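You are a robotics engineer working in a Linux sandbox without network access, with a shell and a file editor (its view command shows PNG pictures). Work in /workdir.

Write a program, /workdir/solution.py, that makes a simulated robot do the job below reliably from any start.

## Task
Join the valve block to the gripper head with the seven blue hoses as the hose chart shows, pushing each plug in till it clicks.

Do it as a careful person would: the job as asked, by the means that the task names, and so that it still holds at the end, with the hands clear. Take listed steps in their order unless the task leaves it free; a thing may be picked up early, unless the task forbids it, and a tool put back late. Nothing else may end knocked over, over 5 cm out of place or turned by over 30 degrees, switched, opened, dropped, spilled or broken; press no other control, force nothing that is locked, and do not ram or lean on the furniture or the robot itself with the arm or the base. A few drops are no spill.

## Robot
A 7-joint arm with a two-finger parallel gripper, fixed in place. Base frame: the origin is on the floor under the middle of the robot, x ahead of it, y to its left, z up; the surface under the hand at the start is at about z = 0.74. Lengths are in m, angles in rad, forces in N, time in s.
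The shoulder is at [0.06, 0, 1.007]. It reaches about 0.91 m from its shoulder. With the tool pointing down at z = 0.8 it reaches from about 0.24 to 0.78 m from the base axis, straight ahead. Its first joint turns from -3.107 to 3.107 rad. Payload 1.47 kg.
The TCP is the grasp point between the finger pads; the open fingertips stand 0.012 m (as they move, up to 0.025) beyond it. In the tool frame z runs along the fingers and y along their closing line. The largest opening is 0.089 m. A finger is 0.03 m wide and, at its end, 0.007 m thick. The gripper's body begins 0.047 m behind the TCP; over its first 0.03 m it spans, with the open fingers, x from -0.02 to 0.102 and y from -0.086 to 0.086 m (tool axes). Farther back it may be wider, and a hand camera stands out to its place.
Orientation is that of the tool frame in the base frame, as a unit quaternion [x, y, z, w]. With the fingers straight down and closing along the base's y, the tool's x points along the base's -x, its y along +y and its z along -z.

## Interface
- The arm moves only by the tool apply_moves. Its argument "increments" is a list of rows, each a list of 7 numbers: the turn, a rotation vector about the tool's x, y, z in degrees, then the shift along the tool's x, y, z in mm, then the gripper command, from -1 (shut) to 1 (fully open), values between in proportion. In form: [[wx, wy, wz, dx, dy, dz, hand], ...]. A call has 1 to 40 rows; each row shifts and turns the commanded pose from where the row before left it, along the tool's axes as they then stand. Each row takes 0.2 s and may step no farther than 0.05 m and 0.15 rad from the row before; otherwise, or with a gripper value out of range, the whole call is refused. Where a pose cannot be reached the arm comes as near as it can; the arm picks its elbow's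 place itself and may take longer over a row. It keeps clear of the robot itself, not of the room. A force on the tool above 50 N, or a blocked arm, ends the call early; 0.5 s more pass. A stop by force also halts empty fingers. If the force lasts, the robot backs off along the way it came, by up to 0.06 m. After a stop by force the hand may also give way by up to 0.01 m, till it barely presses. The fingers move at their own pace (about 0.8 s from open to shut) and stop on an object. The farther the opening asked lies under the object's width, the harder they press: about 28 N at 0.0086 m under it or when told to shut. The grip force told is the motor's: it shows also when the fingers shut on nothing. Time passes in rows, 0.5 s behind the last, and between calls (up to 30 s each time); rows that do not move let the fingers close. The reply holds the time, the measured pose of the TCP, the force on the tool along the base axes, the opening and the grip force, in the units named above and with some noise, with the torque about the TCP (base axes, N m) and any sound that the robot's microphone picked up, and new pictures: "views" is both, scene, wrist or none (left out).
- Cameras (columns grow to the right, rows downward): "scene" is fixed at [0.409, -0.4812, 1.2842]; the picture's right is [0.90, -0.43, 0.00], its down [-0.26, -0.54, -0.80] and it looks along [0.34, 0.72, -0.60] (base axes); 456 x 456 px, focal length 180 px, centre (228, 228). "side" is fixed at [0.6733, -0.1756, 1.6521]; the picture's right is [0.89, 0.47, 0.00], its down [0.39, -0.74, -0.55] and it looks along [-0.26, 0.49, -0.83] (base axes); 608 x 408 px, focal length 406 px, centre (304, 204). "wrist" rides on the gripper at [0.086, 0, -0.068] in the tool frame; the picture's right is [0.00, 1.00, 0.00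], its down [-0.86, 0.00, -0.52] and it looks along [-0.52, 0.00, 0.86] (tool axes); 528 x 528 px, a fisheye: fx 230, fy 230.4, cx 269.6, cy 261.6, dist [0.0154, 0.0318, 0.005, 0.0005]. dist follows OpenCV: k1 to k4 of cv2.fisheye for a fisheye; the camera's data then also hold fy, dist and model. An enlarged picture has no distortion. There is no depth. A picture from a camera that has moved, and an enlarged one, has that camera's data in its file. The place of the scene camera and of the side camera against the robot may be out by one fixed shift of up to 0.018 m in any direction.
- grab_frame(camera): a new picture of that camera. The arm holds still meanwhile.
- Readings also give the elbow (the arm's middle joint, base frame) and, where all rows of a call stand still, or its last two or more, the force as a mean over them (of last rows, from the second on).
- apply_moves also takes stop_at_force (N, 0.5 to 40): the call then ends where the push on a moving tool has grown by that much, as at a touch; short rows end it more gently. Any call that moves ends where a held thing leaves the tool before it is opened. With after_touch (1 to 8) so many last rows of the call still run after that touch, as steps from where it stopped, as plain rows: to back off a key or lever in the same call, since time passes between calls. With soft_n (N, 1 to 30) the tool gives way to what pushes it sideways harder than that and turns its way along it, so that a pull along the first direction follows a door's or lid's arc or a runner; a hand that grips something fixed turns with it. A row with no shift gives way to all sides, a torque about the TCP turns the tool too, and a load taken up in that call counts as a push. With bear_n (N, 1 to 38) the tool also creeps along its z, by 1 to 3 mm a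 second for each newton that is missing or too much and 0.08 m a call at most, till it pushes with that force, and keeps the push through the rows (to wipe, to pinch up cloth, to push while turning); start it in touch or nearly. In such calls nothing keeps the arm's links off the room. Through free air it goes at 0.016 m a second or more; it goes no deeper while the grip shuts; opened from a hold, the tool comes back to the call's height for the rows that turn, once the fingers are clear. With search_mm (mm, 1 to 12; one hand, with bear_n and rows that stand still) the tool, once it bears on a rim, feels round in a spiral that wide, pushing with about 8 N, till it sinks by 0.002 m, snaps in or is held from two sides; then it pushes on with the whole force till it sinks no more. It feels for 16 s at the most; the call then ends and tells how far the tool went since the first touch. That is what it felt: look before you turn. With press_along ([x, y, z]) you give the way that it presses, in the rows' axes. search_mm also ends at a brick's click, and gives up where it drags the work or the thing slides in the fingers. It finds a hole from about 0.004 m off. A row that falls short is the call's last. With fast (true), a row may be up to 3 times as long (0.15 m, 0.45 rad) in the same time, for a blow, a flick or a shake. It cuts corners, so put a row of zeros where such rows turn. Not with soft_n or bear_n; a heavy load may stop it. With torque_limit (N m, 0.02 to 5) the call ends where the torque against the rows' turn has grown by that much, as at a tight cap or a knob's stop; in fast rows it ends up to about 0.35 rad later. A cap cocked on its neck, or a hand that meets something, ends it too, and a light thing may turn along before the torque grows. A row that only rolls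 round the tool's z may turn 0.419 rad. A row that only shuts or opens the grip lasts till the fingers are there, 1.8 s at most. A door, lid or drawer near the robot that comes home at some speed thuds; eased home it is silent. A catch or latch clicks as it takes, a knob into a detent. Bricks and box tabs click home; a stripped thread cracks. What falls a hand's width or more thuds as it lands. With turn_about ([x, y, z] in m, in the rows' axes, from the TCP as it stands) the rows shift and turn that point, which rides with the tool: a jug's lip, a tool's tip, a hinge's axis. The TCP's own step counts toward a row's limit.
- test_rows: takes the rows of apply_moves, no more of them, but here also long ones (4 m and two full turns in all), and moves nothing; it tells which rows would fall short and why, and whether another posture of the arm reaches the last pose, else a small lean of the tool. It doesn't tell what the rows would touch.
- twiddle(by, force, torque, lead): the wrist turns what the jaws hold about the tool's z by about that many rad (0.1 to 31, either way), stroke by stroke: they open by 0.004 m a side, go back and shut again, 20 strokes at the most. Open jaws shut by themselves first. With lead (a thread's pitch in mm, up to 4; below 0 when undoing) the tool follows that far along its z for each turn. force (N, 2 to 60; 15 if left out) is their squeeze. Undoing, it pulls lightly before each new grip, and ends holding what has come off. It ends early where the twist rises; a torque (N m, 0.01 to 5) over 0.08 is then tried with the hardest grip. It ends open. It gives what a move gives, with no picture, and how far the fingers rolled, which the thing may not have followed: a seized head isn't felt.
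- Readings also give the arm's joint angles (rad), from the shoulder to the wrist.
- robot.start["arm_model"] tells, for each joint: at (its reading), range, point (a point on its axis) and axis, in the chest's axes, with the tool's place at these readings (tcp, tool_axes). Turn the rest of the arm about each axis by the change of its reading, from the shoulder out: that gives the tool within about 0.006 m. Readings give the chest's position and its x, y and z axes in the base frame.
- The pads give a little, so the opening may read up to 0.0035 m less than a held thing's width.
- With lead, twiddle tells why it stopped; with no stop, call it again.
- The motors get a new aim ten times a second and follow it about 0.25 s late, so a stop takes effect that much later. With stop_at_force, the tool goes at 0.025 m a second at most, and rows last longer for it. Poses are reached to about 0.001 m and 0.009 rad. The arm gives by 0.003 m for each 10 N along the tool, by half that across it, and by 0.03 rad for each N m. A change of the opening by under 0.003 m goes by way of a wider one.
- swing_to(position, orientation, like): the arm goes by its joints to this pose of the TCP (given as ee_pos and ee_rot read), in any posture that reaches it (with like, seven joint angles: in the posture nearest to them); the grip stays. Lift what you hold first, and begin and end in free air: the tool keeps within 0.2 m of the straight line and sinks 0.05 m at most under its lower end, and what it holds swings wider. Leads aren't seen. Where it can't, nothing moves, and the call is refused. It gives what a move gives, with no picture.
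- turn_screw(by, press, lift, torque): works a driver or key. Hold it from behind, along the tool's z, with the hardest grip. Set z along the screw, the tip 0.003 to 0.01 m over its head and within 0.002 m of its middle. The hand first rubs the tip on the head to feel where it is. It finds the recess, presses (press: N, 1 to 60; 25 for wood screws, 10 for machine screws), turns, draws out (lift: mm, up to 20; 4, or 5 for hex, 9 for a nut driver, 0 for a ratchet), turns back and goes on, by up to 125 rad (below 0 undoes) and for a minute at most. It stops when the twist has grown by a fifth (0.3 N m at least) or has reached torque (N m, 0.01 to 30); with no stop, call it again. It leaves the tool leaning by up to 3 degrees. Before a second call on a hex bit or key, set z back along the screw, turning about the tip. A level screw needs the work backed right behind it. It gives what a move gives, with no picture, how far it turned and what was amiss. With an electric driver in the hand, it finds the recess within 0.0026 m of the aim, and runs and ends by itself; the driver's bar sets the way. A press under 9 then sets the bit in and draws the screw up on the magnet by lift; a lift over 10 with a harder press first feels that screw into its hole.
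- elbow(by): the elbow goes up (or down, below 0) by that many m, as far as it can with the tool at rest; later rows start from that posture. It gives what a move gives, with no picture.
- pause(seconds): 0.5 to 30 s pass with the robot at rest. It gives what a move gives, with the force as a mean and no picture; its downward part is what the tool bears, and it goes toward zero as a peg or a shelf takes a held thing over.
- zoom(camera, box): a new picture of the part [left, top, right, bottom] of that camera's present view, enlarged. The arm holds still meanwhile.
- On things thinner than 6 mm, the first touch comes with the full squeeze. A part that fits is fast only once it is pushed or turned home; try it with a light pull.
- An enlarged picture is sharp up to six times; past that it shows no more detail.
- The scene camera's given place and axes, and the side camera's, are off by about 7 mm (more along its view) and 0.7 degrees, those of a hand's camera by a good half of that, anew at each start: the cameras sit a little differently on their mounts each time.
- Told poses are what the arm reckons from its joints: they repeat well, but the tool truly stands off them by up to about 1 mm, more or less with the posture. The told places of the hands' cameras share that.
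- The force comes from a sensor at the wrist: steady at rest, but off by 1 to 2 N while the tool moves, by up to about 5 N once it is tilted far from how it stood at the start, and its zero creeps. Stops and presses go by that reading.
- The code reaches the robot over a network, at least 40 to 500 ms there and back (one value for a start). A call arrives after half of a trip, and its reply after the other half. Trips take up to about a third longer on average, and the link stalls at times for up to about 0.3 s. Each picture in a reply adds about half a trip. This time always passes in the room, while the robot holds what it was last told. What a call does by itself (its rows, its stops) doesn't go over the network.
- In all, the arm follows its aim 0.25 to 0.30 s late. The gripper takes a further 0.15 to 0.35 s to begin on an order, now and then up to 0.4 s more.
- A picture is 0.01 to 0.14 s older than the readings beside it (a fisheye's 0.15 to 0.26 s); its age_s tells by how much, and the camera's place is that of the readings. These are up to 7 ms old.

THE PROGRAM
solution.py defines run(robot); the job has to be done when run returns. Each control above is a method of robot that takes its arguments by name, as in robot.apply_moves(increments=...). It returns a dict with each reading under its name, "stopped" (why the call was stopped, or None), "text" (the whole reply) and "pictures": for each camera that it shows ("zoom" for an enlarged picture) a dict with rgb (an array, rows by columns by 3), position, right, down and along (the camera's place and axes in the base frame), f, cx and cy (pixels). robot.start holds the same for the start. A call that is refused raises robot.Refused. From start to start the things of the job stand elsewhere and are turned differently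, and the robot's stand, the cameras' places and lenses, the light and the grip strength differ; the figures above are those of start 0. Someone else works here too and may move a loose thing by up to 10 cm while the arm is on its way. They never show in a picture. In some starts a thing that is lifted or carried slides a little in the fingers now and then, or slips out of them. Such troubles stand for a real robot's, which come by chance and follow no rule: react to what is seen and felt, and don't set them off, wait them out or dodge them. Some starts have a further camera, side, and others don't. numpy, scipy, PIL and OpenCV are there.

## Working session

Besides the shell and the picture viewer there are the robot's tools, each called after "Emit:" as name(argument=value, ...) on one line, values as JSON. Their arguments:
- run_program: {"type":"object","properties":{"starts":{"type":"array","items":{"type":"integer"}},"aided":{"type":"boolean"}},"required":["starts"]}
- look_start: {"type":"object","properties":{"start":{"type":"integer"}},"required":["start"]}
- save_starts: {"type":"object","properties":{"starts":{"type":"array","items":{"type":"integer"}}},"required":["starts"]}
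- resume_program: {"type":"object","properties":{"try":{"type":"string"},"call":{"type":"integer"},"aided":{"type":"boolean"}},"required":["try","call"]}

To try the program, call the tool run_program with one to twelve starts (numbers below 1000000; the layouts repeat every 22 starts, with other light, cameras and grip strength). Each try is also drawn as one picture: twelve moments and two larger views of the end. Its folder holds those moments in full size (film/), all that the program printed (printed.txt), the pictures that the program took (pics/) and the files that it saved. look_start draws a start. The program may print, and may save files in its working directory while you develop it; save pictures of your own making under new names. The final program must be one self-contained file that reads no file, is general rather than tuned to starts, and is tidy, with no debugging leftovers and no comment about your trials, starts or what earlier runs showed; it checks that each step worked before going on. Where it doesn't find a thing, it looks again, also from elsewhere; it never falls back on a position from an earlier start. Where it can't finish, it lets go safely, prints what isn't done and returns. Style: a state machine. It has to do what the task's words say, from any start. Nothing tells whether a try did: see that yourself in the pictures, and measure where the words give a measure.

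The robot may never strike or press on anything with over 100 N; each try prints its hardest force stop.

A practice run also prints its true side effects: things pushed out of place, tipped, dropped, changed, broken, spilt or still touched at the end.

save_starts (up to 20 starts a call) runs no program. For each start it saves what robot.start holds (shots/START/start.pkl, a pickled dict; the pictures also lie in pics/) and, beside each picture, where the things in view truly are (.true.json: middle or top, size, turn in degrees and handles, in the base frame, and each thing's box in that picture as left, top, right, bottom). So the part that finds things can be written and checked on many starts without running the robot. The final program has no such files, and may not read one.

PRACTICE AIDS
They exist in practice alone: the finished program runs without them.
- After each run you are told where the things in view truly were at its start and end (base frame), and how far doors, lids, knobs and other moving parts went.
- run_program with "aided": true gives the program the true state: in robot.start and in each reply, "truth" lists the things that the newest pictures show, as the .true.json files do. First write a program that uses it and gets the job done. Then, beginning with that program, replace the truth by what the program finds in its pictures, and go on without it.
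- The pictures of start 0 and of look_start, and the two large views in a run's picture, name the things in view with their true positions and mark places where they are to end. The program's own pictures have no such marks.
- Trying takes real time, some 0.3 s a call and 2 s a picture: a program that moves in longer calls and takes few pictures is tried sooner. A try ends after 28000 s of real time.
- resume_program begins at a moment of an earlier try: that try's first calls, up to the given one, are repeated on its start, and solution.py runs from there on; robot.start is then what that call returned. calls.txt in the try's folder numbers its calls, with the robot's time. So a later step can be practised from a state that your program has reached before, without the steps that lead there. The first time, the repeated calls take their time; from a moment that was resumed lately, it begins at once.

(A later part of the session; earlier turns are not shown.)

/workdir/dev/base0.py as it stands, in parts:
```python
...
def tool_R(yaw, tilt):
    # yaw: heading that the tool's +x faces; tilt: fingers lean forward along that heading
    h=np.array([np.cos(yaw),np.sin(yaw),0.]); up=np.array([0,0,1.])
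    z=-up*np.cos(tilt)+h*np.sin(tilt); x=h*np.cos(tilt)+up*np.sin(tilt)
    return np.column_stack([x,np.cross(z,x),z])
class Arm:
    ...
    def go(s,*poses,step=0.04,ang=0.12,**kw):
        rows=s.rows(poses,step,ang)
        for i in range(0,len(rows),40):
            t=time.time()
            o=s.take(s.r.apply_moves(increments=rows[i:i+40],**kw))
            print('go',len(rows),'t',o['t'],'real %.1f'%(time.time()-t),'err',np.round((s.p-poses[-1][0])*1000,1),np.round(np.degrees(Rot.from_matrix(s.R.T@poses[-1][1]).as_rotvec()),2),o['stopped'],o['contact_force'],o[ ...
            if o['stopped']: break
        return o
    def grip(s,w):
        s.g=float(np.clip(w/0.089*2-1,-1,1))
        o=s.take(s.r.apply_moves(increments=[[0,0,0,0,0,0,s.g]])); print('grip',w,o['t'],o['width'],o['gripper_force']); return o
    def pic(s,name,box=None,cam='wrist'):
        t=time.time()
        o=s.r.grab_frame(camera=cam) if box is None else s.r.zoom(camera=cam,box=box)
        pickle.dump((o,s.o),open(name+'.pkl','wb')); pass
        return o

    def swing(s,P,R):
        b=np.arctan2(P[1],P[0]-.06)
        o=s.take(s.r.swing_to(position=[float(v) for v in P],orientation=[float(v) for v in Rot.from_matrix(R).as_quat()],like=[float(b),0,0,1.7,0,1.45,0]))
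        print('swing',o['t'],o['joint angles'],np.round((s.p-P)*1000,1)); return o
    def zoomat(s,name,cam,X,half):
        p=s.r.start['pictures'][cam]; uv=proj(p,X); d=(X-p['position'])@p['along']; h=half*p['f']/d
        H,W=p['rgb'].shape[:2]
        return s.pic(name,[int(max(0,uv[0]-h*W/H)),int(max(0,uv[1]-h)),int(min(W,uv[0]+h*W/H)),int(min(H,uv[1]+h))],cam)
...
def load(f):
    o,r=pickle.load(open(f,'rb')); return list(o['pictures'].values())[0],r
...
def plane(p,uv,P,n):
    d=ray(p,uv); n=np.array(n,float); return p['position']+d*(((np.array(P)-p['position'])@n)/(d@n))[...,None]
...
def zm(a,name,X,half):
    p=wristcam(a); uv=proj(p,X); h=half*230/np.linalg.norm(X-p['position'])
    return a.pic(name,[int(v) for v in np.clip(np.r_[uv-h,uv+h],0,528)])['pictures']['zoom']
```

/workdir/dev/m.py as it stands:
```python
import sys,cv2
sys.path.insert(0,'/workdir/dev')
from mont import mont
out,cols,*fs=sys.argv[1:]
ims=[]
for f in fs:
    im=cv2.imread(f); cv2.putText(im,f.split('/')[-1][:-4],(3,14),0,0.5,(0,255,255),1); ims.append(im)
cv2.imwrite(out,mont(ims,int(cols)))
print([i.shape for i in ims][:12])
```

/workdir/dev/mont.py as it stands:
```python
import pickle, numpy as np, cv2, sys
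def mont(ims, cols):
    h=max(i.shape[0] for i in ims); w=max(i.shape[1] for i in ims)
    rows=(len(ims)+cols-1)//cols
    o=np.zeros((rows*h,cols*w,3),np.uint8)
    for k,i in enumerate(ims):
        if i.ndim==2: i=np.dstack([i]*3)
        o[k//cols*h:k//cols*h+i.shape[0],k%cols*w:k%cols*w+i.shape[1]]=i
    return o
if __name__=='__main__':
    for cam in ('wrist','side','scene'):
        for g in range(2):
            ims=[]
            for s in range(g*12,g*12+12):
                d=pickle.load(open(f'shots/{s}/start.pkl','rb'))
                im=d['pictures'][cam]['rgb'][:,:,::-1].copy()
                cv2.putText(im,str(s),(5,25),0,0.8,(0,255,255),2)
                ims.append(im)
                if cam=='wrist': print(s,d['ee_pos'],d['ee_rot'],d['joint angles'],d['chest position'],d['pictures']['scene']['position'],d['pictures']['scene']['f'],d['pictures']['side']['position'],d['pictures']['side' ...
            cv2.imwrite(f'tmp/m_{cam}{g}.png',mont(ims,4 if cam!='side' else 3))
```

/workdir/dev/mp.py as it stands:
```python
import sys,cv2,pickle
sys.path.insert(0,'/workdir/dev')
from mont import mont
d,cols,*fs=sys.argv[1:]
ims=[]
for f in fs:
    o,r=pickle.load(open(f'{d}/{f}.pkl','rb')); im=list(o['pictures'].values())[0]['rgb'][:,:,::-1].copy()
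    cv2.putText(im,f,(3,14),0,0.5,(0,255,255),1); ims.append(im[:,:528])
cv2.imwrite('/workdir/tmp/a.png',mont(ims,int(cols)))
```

View /workdir/tmp/a.png

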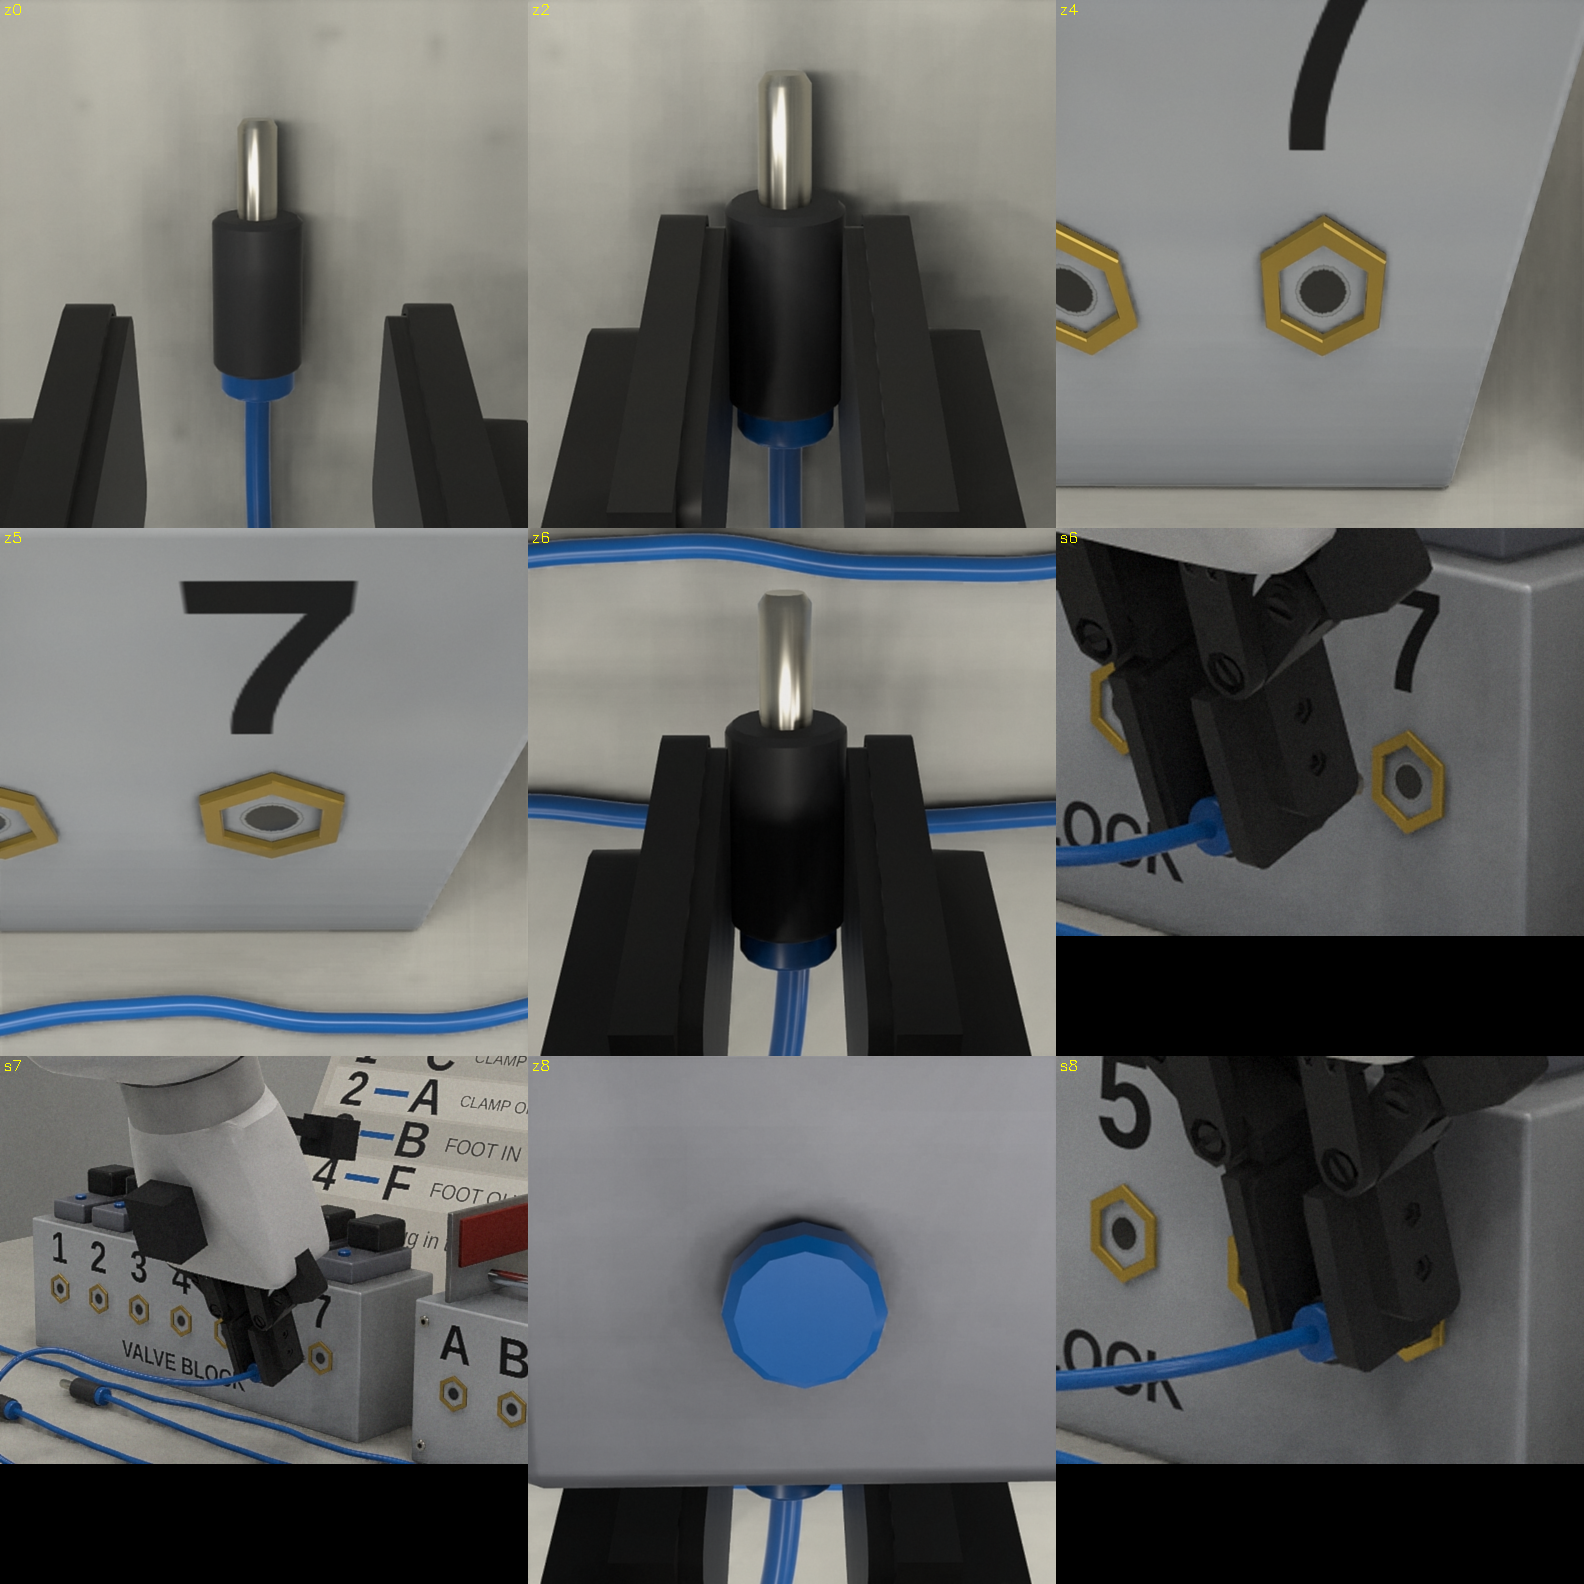

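```bash
cd /workdir
python3 - <<'E'
import sys; sys.path.insert(0,'dev')
from base0 import *
np.set_printoptions(precision=4,suppress=True,linewidth=200)
p,r=load(f'runs/005_start18/pz0.pkl'); print(plane(p,[(341,409),(294,409)],[0,0,.747],[0,0,1]),plane(p,[(255,409),(235,410)],[0,0,.742],[0,0,1]), plane(p,[(255,399)],[0,0,.74],[0,0,1]))
E
cat dev/base0.py > solution.py; cat >> solution.py <<'E'
def extra(o): return [l for l in o['text'].split('\n') if not l.startswith(('joint','elbow','chest','ee_rot','moment'))]
def run(robot):
    a=Arm(robot); z=np.array([0,0,1.]); h=np.array([1.,0,0])
    def tr(X):
        T=[t for t in robot.grab_frame(camera='side')['truth'] if t['name']=='hose plug']; t=min(T,key=lambda t:np.linalg.norm(np.array(t['centre'])-X)); print('TRUE',t['centre'],t['yaw'],t['tilt'])
    ph=np.radians(38)
    R=Rot.from_rotvec([0,-ph,0]).as_matrix()@tool_R(-np.pi/2,0)
    E=np.array([0.5605,-0.128,0.74])   # lowest edge
    G=E-0.025*R[:,2]+0.007*np.array([np.cos(ph),0,np.sin(ph)])
    a.swing(G+0.2*z-0.03*h,R); a.grip(0.0)
    a.go((G+0.03*z-0.03*h,R)); a.go((G+0.012*z,R),step=0.003,stop_at_force=4); a.zoomat('s0','side',E+0.04*z,0.09); zm(a,'z0',E,0.04)
    a.go((G-0.002*z,R),step=0.0007,stop_at_force=2); print(a.p-G); a.zoomat('s1','side',E,0.04); zm(a,'z1',E,0.04)
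    a.go((a.p-0.055*h,R),step=0.005); a.zoomat('s2','side',E-0.05*h,0.06); zm(a,'z2',E-0.05*h,0.06)
    a.go((a.p+0.15*z,R)); zm(a,'z3',E-0.05*h,0.12)
    # hose grasp
    C=np.array([0.445,-0.351,0.747]); y=np.radians(268); d=np.array([np.cos(y),np.sin(y),0]); R=tool_R(y,0)
    G=C-0.045*d; G[2]=0.7655
    a.g=0.018/0.089*2-1
    a.go((G+0.1*z,R),(G+0.01*z,R)); a.go((G,R)); a.grip(0); print(extra(a.o)); zm(a,'z4',C,0.04)
    a.go((G+0.06*z,R)); a.zoomat('s4','side',C+0.05*z,0.05); tr(C)
    R2=tool_R(y-0.5,0); G2=G+[-0.035,0.01,0]
    a.go((G2+0.06*z,R2),(G2+0.003*z,R2),step=0.02); tr(C-0.05*h); a.grip(0.018); a.go((G2+0.06*z,R2)); tr(C-0.05*h)
    a.pic('w')
E
```

```text
[[ 0.5643 -0.2075  0.747 ]
 [ 0.5645 -0.1639  0.747 ]] [[ 0.5666 -0.1275  0.742 ]
 [ 0.5657 -0.1085  0.742 ]] [[ 0.5777 -0.1274  0.74  ]]
```

Emit:
run_program(starts=[18], aided=true)

```text
start 18: the program ran to its end; ended at 34 s after 27 calls; force stops 0; side effects: none; picture: runs/007_start18/film.png
truly, at the start (base frame, m): blue air hose middle [0.32, -0.108, 0.743]; hose plug middle [0.314, 0.164, 0.747], turned 6.0 degrees; hose plug middle [0.31, -0.381, 0.747], turned 177.0 degrees; blue air hose middle [0.418, 0.129, 0.743]; hose plug middle [0.435, 0.402, 0.747], turned -3.0 degrees; hose plug middle [0.401, -0.144, 0.747], turned 177.0 degrees; blue air hose middle [0.382, -0.06, 0.744]; hose plug middle [0.383, 0.212, 0.747], turned 0.0 degrees; hose plug middle [0.37, -0.332, 0.747], turned 179.0 degrees; blue air hose middle [0.35, 0.025, 0.743]; hose plug middle [0.311, 0.293, 0.747], turned 16.0 degrees; hose plug middle [0.407, -0.239, 0.747], turned -168.0 degrees; blue air hose middle [0.452, -0.077, 0.743]; hose plug middle [0.46, 0.196, 0.747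], turned -2.0 degrees; hose plug middle [0.445, -0.351, 0.747], turned 178.0 degrees; blue air hose middle [0.555, 0.088, 0.743]
truly, at the end (base frame, m): blue air hose middle [0.32, -0.108, 0.743]; hose plug middle [0.314, 0.164, 0.747], turned 6.0 degrees; hose plug middle [0.31, -0.381, 0.747], turned 177.0 degrees; blue air hose middle [0.418, 0.129, 0.743]; hose plug middle [0.435, 0.402, 0.747], turned -3.0 degrees; hose plug middle [0.401, -0.144, 0.747], turned 177.0 degrees; blue air hose middle [0.382, -0.06, 0.744]; hose plug middle [0.383, 0.212, 0.747], turned 0.0 degrees; hose plug middle [0.37, -0.332, 0.747], turned 179.0 degrees; blue air hose middle [0.35, 0.025, 0.743]; hose plug middle [0.311, 0.293, 0.747], turned 16.0 degrees; hose plug middle [0.407, -0.239, 0.747], turned -168.0 degrees; blue air hose middle [0.454, -0.079, 0.743]; hose plug middle [0.459, 0.192, 0.747], turned -3.0 degrees; hose plug middle [0.39, -0.335, 0.747], turned 148.0 degrees; blue air hose middle [0.538, 0.086, 0.744]
swing 3.1 [-0.838, -0.3, 0.574, 2.534, 1.007, 0.36, 0.469] [-0.4  0.  -0.2]
grip 0.0 5.1 0.0 16.0
go 5 t 6.9 real 1.0 err [ 1.4 -0.5  0.1] [-0.05 -0.05  0.1 ] None [0.8, 1.4, -0.6] 0.0 [-0.552, 0.267, 0.321, 2.325, 2.377, 0.115, -1.054]
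go 12 t 10.1 real 1.1 err [ 0.6  0.  -0.5] [-0.05 -0.05  0.1 ] None [0.9, 1.7, -0.7] 0.0 [-0.469, 0.386, 0.251, 2.206, 2.443, 0.108, -1.121]
go 20 t 15.0 real 3.2 err [-0.3 -0.8  4. ] [-0.05 -0.05  0.1 ] stopped in row 18: the force on the tool changed by as much as was asked; the commanded pose now lies on the row's line, as far along as the tool got [0.5, 1.9, 0.2] 0.0 [-0.482, 0.41, 0.251, 2.197, 2.498, 0.124, -1.192]
[-0.00032454 -0.0008      0.0019901 ]
go 11 t 18.6 real 3.2 err [0.1 1.1 0.1] [-0.05 -0.05  0.1 ] None [0.7, 1.7, -0.7] 0.0 [-0.499, 0.281, 0.22, 2.4, 2.499, 0.213, -1.208]
go 4 t 20.7 real 1.1 err [-0.3 -0.7  0.1] [ 0.05 -0.01 -0.51] None [1.0, 1.4, -0.1] 0.0 [-0.689, -0.237, 0.468, 2.62, 1.262, 0.237, 0.206]
go 9 t 23.5 real 0.9 err [ 2.2 -0.1  0.5] [-0.32  0.01  0.38] None [0.1, 0.0, 0.6] 0.0181 [-1.009, 0.408, 0.342, 2.143, -0.227, 0.62, 1.093]
go 1 t 24.4 real 0.3 err [-0.7 -0.5 -0.3] [ 0.16 -0.16 -0.27] None [-0.2, 0.4, 1.4] 0.0181 [-0.995, 0.429, 0.323, 2.149, -0.244, 0.599, 1.115]
grip 0 26.0 0.0032 20.2
['t: 26.0', 'ee_pos: [0.446, -0.3065, 0.7652]', 'contact_force: [0.0, 0.5, 0.2]', 'mean force: [-0.01, 0.23, 0.32]', 'width: 0.0032', 'gripper_force: 20.2']
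go 2 t 27.5 real 1.8 err [-0.6  0.4 -0.1] [-0.24  0.25  0.22] None [0.1, 0.3, 0.0] 0.0032 [-1.025, 0.291, 0.363, 2.135, -0.147, 0.738, 1.035]
TRUE [0.445, -0.35, 0.806] 178.0 87
go 8 t 30.7 real 2.7 err [-0.2  0.1 -0.5] [ 0.1   0.06 -0.27] None [-0.5, 0.1, 0.1] 0.0032 [-0.984, 0.332, 0.276, 2.281, -0.171, 0.548, 1.536]
TRUE [0.389, -0.334, 0.748] 149.0 87
grip 0.018 32.3 0.0184 0.1
go 2 t 33.4 real 0.8 err [-0.3  0.1  0. ] [0.   0.   0.24] None [-0.4, 0.2, 0.1] 0.0184 [-0.998, 0.19, 0.302, 2.264, -0.089, 0.698, 1.466]
TRUE [0.39, -0.335, 0.747] 148.0 90
```

```bash
cd /workdir; python3 dev/mp.py runs/007_start18 3 s0 s1 z1 s2 z3 s4
```

```text
(no output)
```

View /workdir/tmp/a.png

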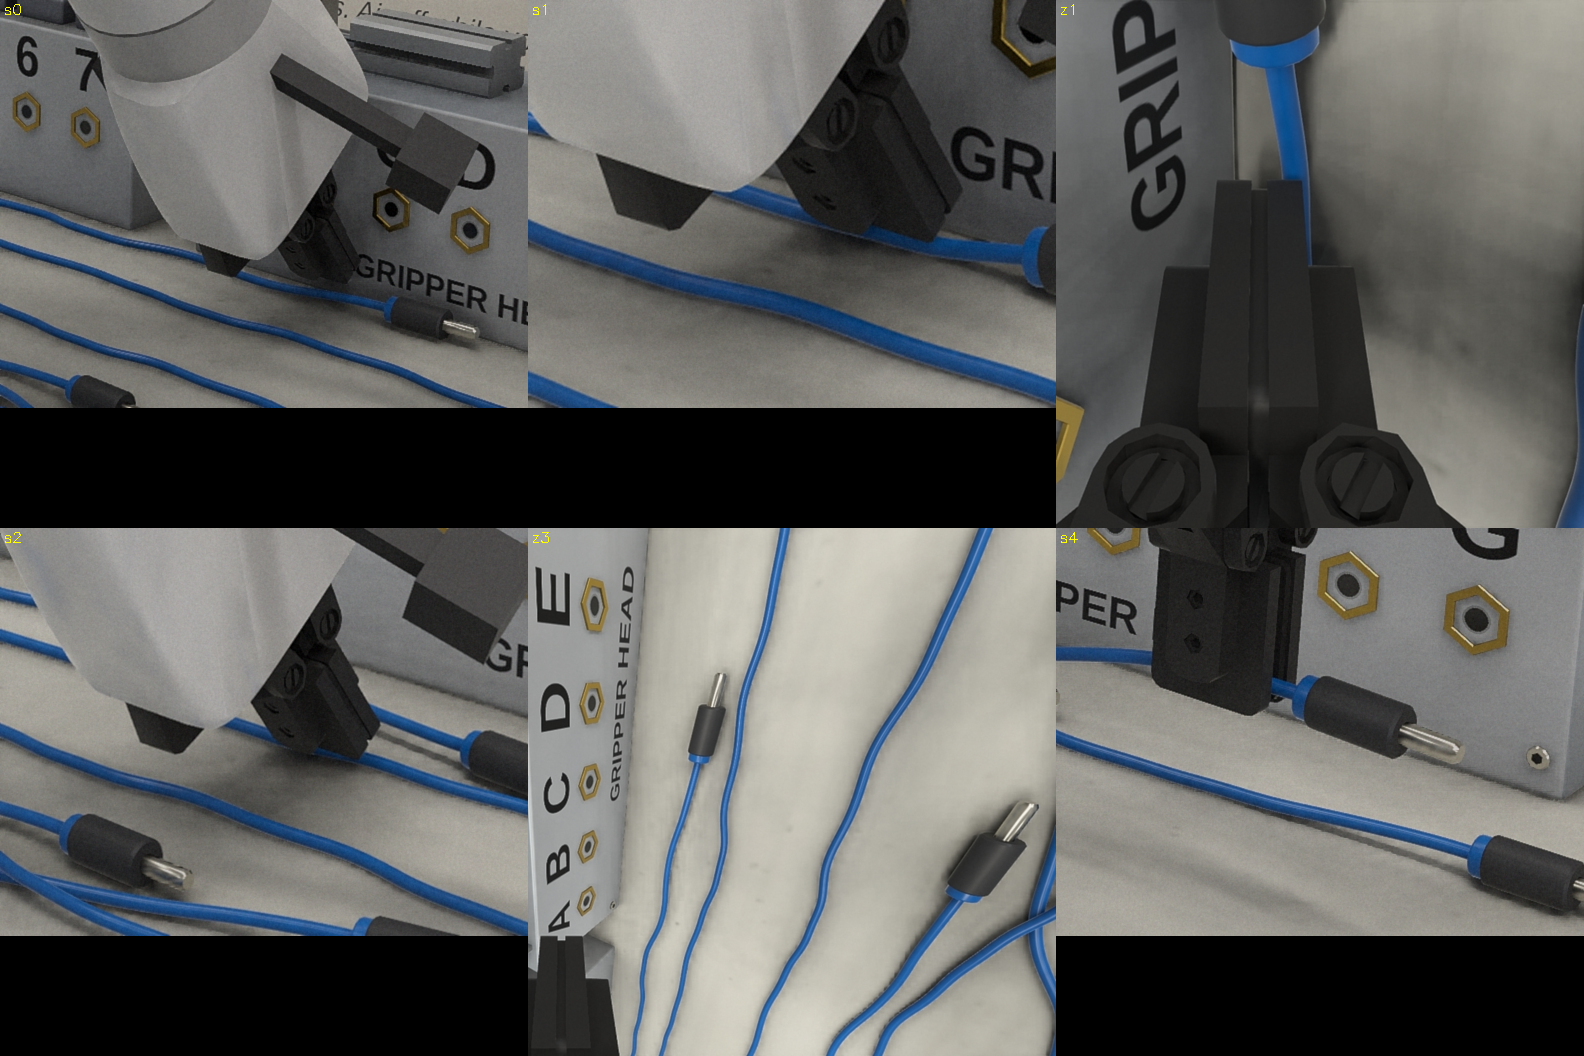

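```bash
cd /workdir
mkdir -p src; cat > src/p1_base.py <<'E'
"""Joins the valve block to the gripper head with seven hoses, as the hose chart shows.

Everything is found with the wrist camera.  One end of every hose goes into the valve
block, from the inner port outward; then the other ends go into the head, again from the
inner port outward, so that no plug has to be led round a hose that is already fast.
"""
from dataclasses import dataclass, field

import cv2
import numpy as np
from scipy import ndimage
from scipy.optimize import least_squares, linear_sum_assignment
from scipy.spatial.transform import Rotation

# The robot (m, rad).
UP = np.array([0.0, 0.0, 1.0])
SHOULDER = np.array([0.06, 0.0, 1.007])
WRIST_REACH = 0.636               # shoulder to wrist axis, nearly stretched
WRIST_BACK, WRIST_ASIDE = 0.247, 0.076
CAMERA_AT = np.array([0.086, 0.0, -0.068])
FULL_OPENING = 0.089
FINGERTIP = 0.025                 # beyond the TCP, fingers nearly shut
FINGER_HALF = 0.015
FINGER_THICK = 0.007

# The parts (m).
TABLE_Z = 0.74
PORTS = 7
PORT_PITCH = 0.04
PORT_HEIGHT = 0.048
NUT_FLATS, NUT_BORE, NUT_MIDDLE = 0.0090, 0.0063, 0.0008
BLOCK_HALF, BLOCK_DEPTH, BLOCK_HEIGHT = 0.152, 0.085, 0.098
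HOSE_RADIUS = 0.002
HOSE_LENGTH = 0.515
PLUG_RADIUS, COLLAR_RADIUS, NIPPLE_RADIUS = 0.007, 0.0055, 0.003
PLUG_TAIL, BODY_REAR, BODY_FRONT, PLUG_TIP = -0.0215, -0.0175, 0.0065, 0.0215


class Trouble(Exception):
    """A step did not work; the job goes on from a fresh look."""


class GiveUp(Exception):
    """The job cannot be finished."""


# --------------------------------------------------------------------------- geometry

def unit(v):
    v = np.asarray(v, float)
    return v / max(np.linalg.norm(v), 1e-12)


def heading(yaw):
    return np.array([np.cos(yaw), np.sin(yaw), 0.0])


def yaw_of(v):
    return float(np.arctan2(v[1], v[0]))


def wrap(angle):
    return (angle + np.pi) % (2 * np.pi) - np.pi


def bearing(point):
    return yaw_of(point - SHOULDER)


def at_height(point, z):
    return np.array([point[0], point[1], z])


def turned(rotvec):
    return Rotation.from_rotvec(rotvec).as_matrix()


def tool_axes(yaw, tilt=0.0, roll=0.0):
    """The camera's side faces yaw; the fingers lean that way by tilt, and leftward by roll."""
    ahead = heading(yaw)
    x = ahead * np.cos(tilt) + UP * np.sin(tilt)
    z = ahead * np.sin(tilt) - UP * np.cos(tilt)
    return turned(ahead * roll) @ np.column_stack([x, np.cross(z, x), z])


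@dataclass
class Pose:
    p: np.ndarray
    axes: np.ndarray

    @staticmethod
    def placing(local, point, axes):
        """The pose that brings a point of the tool frame to a point of the room."""
        return Pose(point - axes @ local, axes)

    def moved(self, shift):
        return Pose(self.p + shift, self.axes)

    def to_room(self, local):
        return self.p + np.asarray(local) @ self.axes.T

    def to_local(self, points):
        return (np.asarray(points) - self.p) @ self.axes

    def spare_reach(self):
        """How much farther the arm could stretch."""
        z = self.axes[:, 2]
        flange = self.p - WRIST_BACK * z - SHOULDER
        along = flange @ z
        across = np.linalg.norm(flange - along * z) - WRIST_ASIDE
        return WRIST_REACH - np.hypot(along, across)

    def twist(self):
        """About how far the last joint stands from its middle."""
        return wrap(yaw_of(self.axes[:, 0]) - bearing(self.p))


@dataclass
class Grid:
    """A raster on a plane in the room."""
    corner: np.ndarray
    right: np.ndarray
    down: np.ndarray
    step: float
    shape: tuple

    @staticmethod
    def around(centre, right, down, width, height, step):
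        cols, rows = int(round(width / step)) | 1, int(round(height / step)) | 1
        corner = centre - step * (cols // 2 * right + rows // 2 * down)
        return Grid(corner, right, down, step, (rows, cols))

    def points(self, cells=None):
        if cells is None:
            cells = np.dstack(np.meshgrid(np.arange(self.shape[1]), np.arange(self.shape[0])))
        return self.corner + self.step * np.asarray(cells) @ np.array([self.right, self.down])

    def cells(self, points):
        return (np.asarray(points) - self.corner) @ np.array([self.right, self.down]).T / self.step

    def offsets(self):
        """Each cell's place to the right of and below the middle."""
        rows, cols = self.shape
        return np.meshgrid((np.arange(cols) - cols // 2) * self.step,
                           (np.arange(rows) - rows // 2) * self.step)


# --------------------------------------------------------------------------- pictures

class View:
    """A picture and its camera.  mount holds the camera's offset (3) and turn (3) from where
    the robot believes it to be; all wrist views share one such array."""

    def __init__(self, picture, mount):
        self.rgb = picture["rgb"]
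        u, _, v = np.linalg.svd(np.column_stack([picture[k] for k in ("right", "down", "along")]))
        self.told = Pose(np.array(picture["position"], float), u @ v)
        self.focal = np.array([picture["f"], picture.get("fy", picture["f"])], float)
        self.centre = np.array([picture["cx"], picture["cy"]], float) - 0.5
        self.bend = picture["dist"] if picture.get("model") == "fisheye" else None
        self.mount = mount

    @property
    def pose(self):
        return Pose(self.told.to_room(self.mount[:3]), self.told.axes @ turned(self.mount[3:]))

    def pixels_of_local(self, c):
        if self.bend is None:
            scale = 1.0 / np.maximum(c[..., 2], 1e-6)
        else:
            off_axis = np.maximum(np.hypot(c[..., 0], c[..., 1]), 1e-9)
            angle = np.arctan2(off_axis, c[..., 2])
            scale = angle * np.polyval([*self.bend[::-1], 1.0], angle * angle) / off_axis
        return self.centre + self.focal * c[..., :2] * scale[..., None]

    def pixels(self, points):
        return self.pixels_of_local(self.pose.to_local(points))

    def margin(self, pixels):
        """How far inside the picture these pixels lie."""
        rows, cols = self.rgb.shape[:2]
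        u, v = pixels[..., 0], pixels[..., 1]
        return np.minimum(np.minimum(u, cols - 1 - u), np.minimum(v, rows - 1 - v))

    def warp(self, grid):
        """The picture laid onto the grid, and each cell's margin."""
        uv = np.clip(self.pixels(grid.points()), -9999, 9999).astype(np.float32)
        image = cv2.remap(self.rgb, uv, None, cv2.INTER_LINEAR, borderMode=cv2.BORDER_REPLICATE)
        return image.astype(np.float32), self.margin(uv)


def along_sight(eye, points, z):
    """Where the lines of sight through the points reach the height z."""
    points = np.asarray(points, float)
    return eye + (points - eye) * ((z - eye[2]) / (points[..., 2] - eye[2]))[..., None]


def mosaic(views, grid):
    """Several pictures blended on the grid, and which cells they show."""
    total = np.zeros(grid.shape + (3,), np.float32)
    weights = np.zeros(grid.shape, np.float32)
    for view in views:
        image, margin = view.warp(grid)
        shared = (margin > 0) & (weights > 0)
        if shared.sum() > 500:
            so_far = total[shared] / weights[shared][:, None]
            image *= np.median((so_far + 5) / (image[shared] + 5), axis=0)
        weight = np.clip(margin / 100, 0, None) ** 4
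        total += image * weight[..., None]
        weights += weight
    seen = weights > 0
    total[seen] /= weights[seen][:, None]
    return total, seen


def blur(image, sigma):
    return cv2.GaussianBlur(image, (0, 0), sigma)


def sample(image, cells):
    cells = np.asarray(cells)
    return ndimage.map_coordinates(image, [cells[..., 1], cells[..., 0]], order=1, mode="nearest")


def disc(radius):
    size = 2 * int(round(radius)) + 1
    return cv2.getStructuringElement(cv2.MORPH_ELLIPSE, (size, size))


def standing_out(image, radius):
    """What is higher than its surroundings and narrower than twice the radius (cells)."""
    size = 2 * int(radius) + 1
    return cv2.morphologyEx(image, cv2.MORPH_TOPHAT, np.ones((size, size), np.uint8))


def blueness(image):
    image = image.astype(np.float32)
    return (image[..., 2] - image[..., 0]) / (image[..., 2] + image[..., 0] + 30)


def peak(score):
    """The highest place (column, row), to a fraction of a cell, and its value."""
    row, col = np.unravel_index(np.argmax(score), score.shape)
    place = np.array([col, row], float)
    for k, (line, i) in enumerate(((score[row], col), (score[:, col], row))):
        if 0 < i < len(line) - 1:
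            place[k] += 0.5 * (line[i + 1] - line[i - 1]) / max(
                2 * line[i] - line[i - 1] - line[i + 1], 1e-9)
    return place, float(score[row, col])


# --------------------------------------------------------------------------- the arm

class Arm:
    """Moves by poses of the base frame, and takes the wrist camera's pictures."""

    def __init__(self, robot):
        self.robot = robot
        self.mount = np.zeros(6)
        self.hand = 1.0
        self.note(robot.start)
        self.first_view = View(robot.start["pictures"]["wrist"], self.mount)
        told = self.first_view.told
        self.camera = Pose(self.pose.to_local(told.p), self.pose.axes.T @ told.axes)

    def note(self, reply):
        self.pose = Pose(np.array(reply["ee_pos"], float),
                         Rotation.from_quat(reply["ee_rot"]).as_matrix())
        self.width = reply["width"]
        self.force = np.array(reply.get("mean force", reply["contact_force"]), float)
        self.reply = reply
        log('   .', reply['t'], self.pose.p, 'F', self.force, 'w', self.width, np.round(reply['joint angles'], 1), reply.get('heard', ''), reply.get('the tool went since the first touch', ''), (reply['stopped'] or '')[:70])  #DBG
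        return reply

    def set_opening(self, opening):
        """The opening that the next rows ask for."""
        self.hand = float(np.clip(2 * opening / FULL_OPENING - 1, -1, 1))

    def still_rows(self, count):
        return [[0.0] * 6 + [self.hand] for _ in range(count)]

    def rows(self, poses, step, turn):
        rows, here = [], self.pose
        for pose in poses:
            rotvec = Rotation.from_matrix(here.axes.T @ pose.axes).as_rotvec()
            shift = pose.p - here.p
            count = int(max(np.linalg.norm(shift) / step, np.linalg.norm(rotvec) / turn)) + 1
            for k in range(count):
                axes = here.axes @ turned(rotvec * k / count)
                row = np.r_[np.degrees(rotvec), 1000 * shift @ axes] / count
                rows.append(row.tolist() + [self.hand])
            here = pose
        return rows

    def move(self, *poses, step=0.045, turn=0.14, settle=0, **options):
        """Goes through the poses on straight lines; tells whether nothing stopped it."""
        rows = self.rows(poses, step, turn) + self.still_rows(settle)
        for first in range(0, len(rows), 40):
            reply = self.robot.apply_moves(increments=rows[first:first + 40], **options)
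            if self.note(reply)["stopped"]:
                return False
        return True

    def swing(self, pose):
        """Goes there through free air, ending with the elbow up."""
        like = [bearing(pose.p), 0.0, 0.0, 1.8, 0.0, 1.0, -float(pose.twist())]
        try:
            self.note(self.robot.swing_to(
                position=pose.p.tolist(), like=like,
                orientation=Rotation.from_matrix(pose.axes).as_quat().tolist()))
        except self.robot.Refused as why:
            log('swing refused', why)  #DBG
            self.move(*turning_path(self.pose, pose))

    def grip(self, opening):
        self.set_opening(opening)
        self.rest()

    def rest(self, rows=1):
        self.note(self.robot.apply_moves(increments=self.still_rows(rows)))

    def picture(self):
        return View(self.robot.grab_frame(camera="wrist")["pictures"]["wrist"], self.mount)

    def zoom(self, points):
        """An enlarged picture that holds the points, as far as the camera sees them."""
        lens = self.first_view
        local = self.camera.to_local(self.pose.to_local(np.reshape(points, (-1, 3))))
        local = (local - self.mount[:3]) @ turned(self.mount[3:])
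        flat = np.clip(local[:, :2] / np.maximum(local[:, 2:], 1e-3), -2.2, 2.2)
        low, high = flat.min(0), flat.max(0)
        box = np.r_[low, high]
        for _ in range(6):
            # The picture spans the box's corners: pull each side in to the corner that sets it.
            outer = np.where(abs(box[:2]) > abs(box[2:]), box[:2], box[2:])
            inner = box[:2] + box[2:] - outer
            sides = []
            for k, edge in enumerate(np.r_[low, high]):
                corner = (outer if (edge < 0) == (k < 2) else inner).copy()
                corner[k % 2] = edge
                sides.append(lens.pixels_of_local(np.r_[corner, 1.0])[k % 2])
        size = lens.rgb.shape[0]
        start = np.clip(np.floor(sides[:2]), 0, size - 24)
        end = np.clip(np.ceil(sides[2:]) + 1, start + 24, size)
        reply = self.robot.zoom(camera="wrist", box=[int(v) for v in (*start, *end)])
        return View(reply["pictures"]["zoom"], self.mount)


def turning_path(start, end):
    """Poses from start to end that keep the last joint off its stops."""
    swept = end.twist() - start.twist() + wrap(bearing(end.p) - bearing(start.p))
    lean = Rotation.from_matrix(start.axes.T @ turned(-swept * UP) @ end.axes).as_rotvec()
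    count = int(abs(swept) / 1.2) + 1
    return [Pose(start.p + (end.p - start.p) * k,
                 turned(k * swept * UP) @ start.axes @ turned(k * lean))
            for k in np.arange(1, count + 1) / count]


def patch(centre, right, down, half_width, half_height):
    """The corners of a rectangle."""
    return np.array([centre + a * half_width * right + b * half_height * down
                     for a in (-1, 1) for b in (-1, 1)])
E
python3 - <<'E'
s=open('/workdir/src/p1_base.py').read()
a=s.index("        box = np.r_[low, high]\n"); b=s.index("        size = lens.rgb.shape[0]")
s=s[:a]+'''        # The enlargement spans the box's undistorted corners: find the box that gives this span.
        wanted = np.r_[low, high]
        rough = lens.pixels_of_local(np.c_[flat, np.ones(len(flat))])
        rough = np.r_[rough.min(0), rough.max(0)]

        def miss(box):
            corners = lens.slopes(box[[[0, 1], [2, 1], [0, 3], [2, 3]]])
            return np.r_[np.r_[corners.min(0), corners.max(0)] - wanted, 2e-4 * (box - rough)]

        sides = least_squares(miss, rough, max_nfev=15).x
'''+s[b:]
s=s.replace('''    def margin(self, pixels):''','''    def slopes(self, pixels):
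        """The lines of sight through the pixels, as right and down per unit of depth."""
        flat = (np.asarray(pixels, float) - self.centre) / self.focal
        if self.bend is None:
            return flat
        angles = np.linspace(0, 1.4, 141)
        bent = angles * np.polyval([*self.bend[::-1], 1.0], angles * angles)
        radius = np.maximum(np.linalg.norm(flat, axis=-1, keepdims=True), 1e-9)
        return flat * np.tan(np.interp(radius, bent, angles)) / radius

    def margin(self, pixels):''')
open('/workdir/src/p1_base.py','w').write(s)
E
cat > src/p0_dbg.py <<'E'
import pickle as _pk, time as _tm, numpy as _np  #DBG
_np.set_printoptions(precision=4, suppress=True, linewidth=220)  #DBG
_T0 = _tm.time(); _N = [0]; LIVE = [False]  #DBG
def log(*a):  #DBG
    s = ' '.join('%.4f' % v if isinstance(v, (float, _np.floating)) else str(v) for v in a)  #DBG
    if not LIVE[0]: print(s); return  #DBG
    with open('log.txt', 'a') as f: f.write('%5.0f %s\n' % (_tm.time() - _T0, s))  #DBG
def _plain(o):  #DBG
    if isinstance(o, (list, tuple)): return type(o)(_plain(v) for v in o)  #DBG
    if isinstance(o, dict): return {k: _plain(v) for k, v in o.items()}  #DBG
    if hasattr(o, '__dict__') and not callable(o): return {'__c': type(o).__name__, **{k: _plain(v) for k, v in o.__dict__.items()}}  #DBG
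    return o  #DBG
def dump(name, **k):  #DBG
    if not LIVE[0]: return  #DBG
    _N[0] += 1; n = 'd%03d_%s.pkl' % (_N[0], name); _pk.dump(_plain(k), open(n, 'wb')); log('DUMP', n)  #DBG
E
cat > dev/build.sh <<'E'
#!/bin/bash
cd /workdir
python3 - "$1" <<'P'
import sys,glob
fs=sorted(glob.glob('src/p[1-9]*.py'))
s='\n\n'.join(open(f).read() for f in fs)
if sys.argv[1]=='final':
    s=''.join(l for l in s.splitlines(True) if '#DBG' not in l)
    open('solution.py','w').write(s)
else:
    s=s+'\n\n'+open('src/p0_dbg.py').read()
    open('dev/sol.py','w').write(s)
    if sys.argv[1]!='lib': open('solution.py','w').write(s)
compile(s,'solution.py','exec'); print('built',len(s.splitlines()))
P
E
chmod +x dev/build.sh
cat > dev/u.py <<'E'
import sys,pickle,glob,json,time
sys.path.insert(0,'/workdir/dev')
import sol
from sol import *
from mont import mont
def _un(o):
    if isinstance(o,(list,tuple)): return type(o)(_un(v) for v in o)
    if isinstance(o,dict):
        d={k:_un(v) for k,v in o.items() if k!='__c'}
        if '__c' in o:
            c=getattr(sol,o['__c']); x=c.__new__(c); x.__dict__.update(d); return x
        return d
    return o
def ld(f): return _un(pickle.load(open(sorted(glob.glob(f))[-1],'rb')))
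def old(f,mount=None):
    o,r=pickle.load(open(f,'rb')); return View(list(o['pictures'].values())[0],np.zeros(6) if mount is None else mount)
def u8(i):
    i=np.clip(i,0,255).astype(np.uint8)
    return np.ascontiguousarray(i[:,:,::-1]) if i.ndim==3 else np.dstack([i]*3)
def show(ims,cols=1,f='/workdir/tmp/a.png',scale=1):
    m=mont(ims,cols)
    if scale!=1: m=cv2.resize(m,None,fx=scale,fy=scale,interpolation=cv2.INTER_AREA if scale<1 else cv2.INTER_NEAREST)
    cv2.imwrite(f,m)
def txt(im,s,p=(3,14),c=(0,255,255),k=0.5): cv2.putText(im,str(s),(int(p[0]),int(p[1])),0,k,c,1); return im
E
dev/build.sh lib; python3 - <<'E'
import sys; sys.path.insert(0,'/workdir/dev')
from u import *
ims=[]
for s in (18,2,19):
    vs=[old(f'runs/005_start{s}/t{k}.pkl') for k in range(3)]
    print([np.degrees(Rotation.from_matrix(vs[0].told.axes.T@v.told.axes).as_rotvec()) for v in vs])
    r=vs[0].told.axes[:,0]; r=unit(r*[1,1,0]); h=np.cross(UP,r)
    g=Grid.around(at_height(vs[0].told.p+0.15*h,0.788),r,-h,1.0,0.16,0.001)
    im,seen=mosaic(vs,g); y=standing_out(blur(-blueness(im),1.5),12)
    ims+=[u8(im),u8(y*1200)]
v=old('runs/006_start18/z4.pkl'); g=Grid.around(np.array([.5745,.026,.788]),np.array([0,-1.,0]),-UP,.032,.032,.0001)
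a=u8(v.warp(g)[0]); v=old('runs/003_start0/bz2.pkl'); 
show([mont(ims,1),a],2)
E
```

```text
built 389
[array([0., 0., 0.]), array([-0.0055, -0.0008,  0.0056]), array([-0.0055,  0.0048,  0.0064])]
[array([0., 0., 0.]), array([ 0.0145, -0.0252,  0.0134]), array([ 0.0166, -0.0207,  0.0142])]
[array([0., 0., 0.]), array([ 0.0083, -0.0058,  0.014 ]), array([ 0.0154, -0.006 ,  0.0184])]
```

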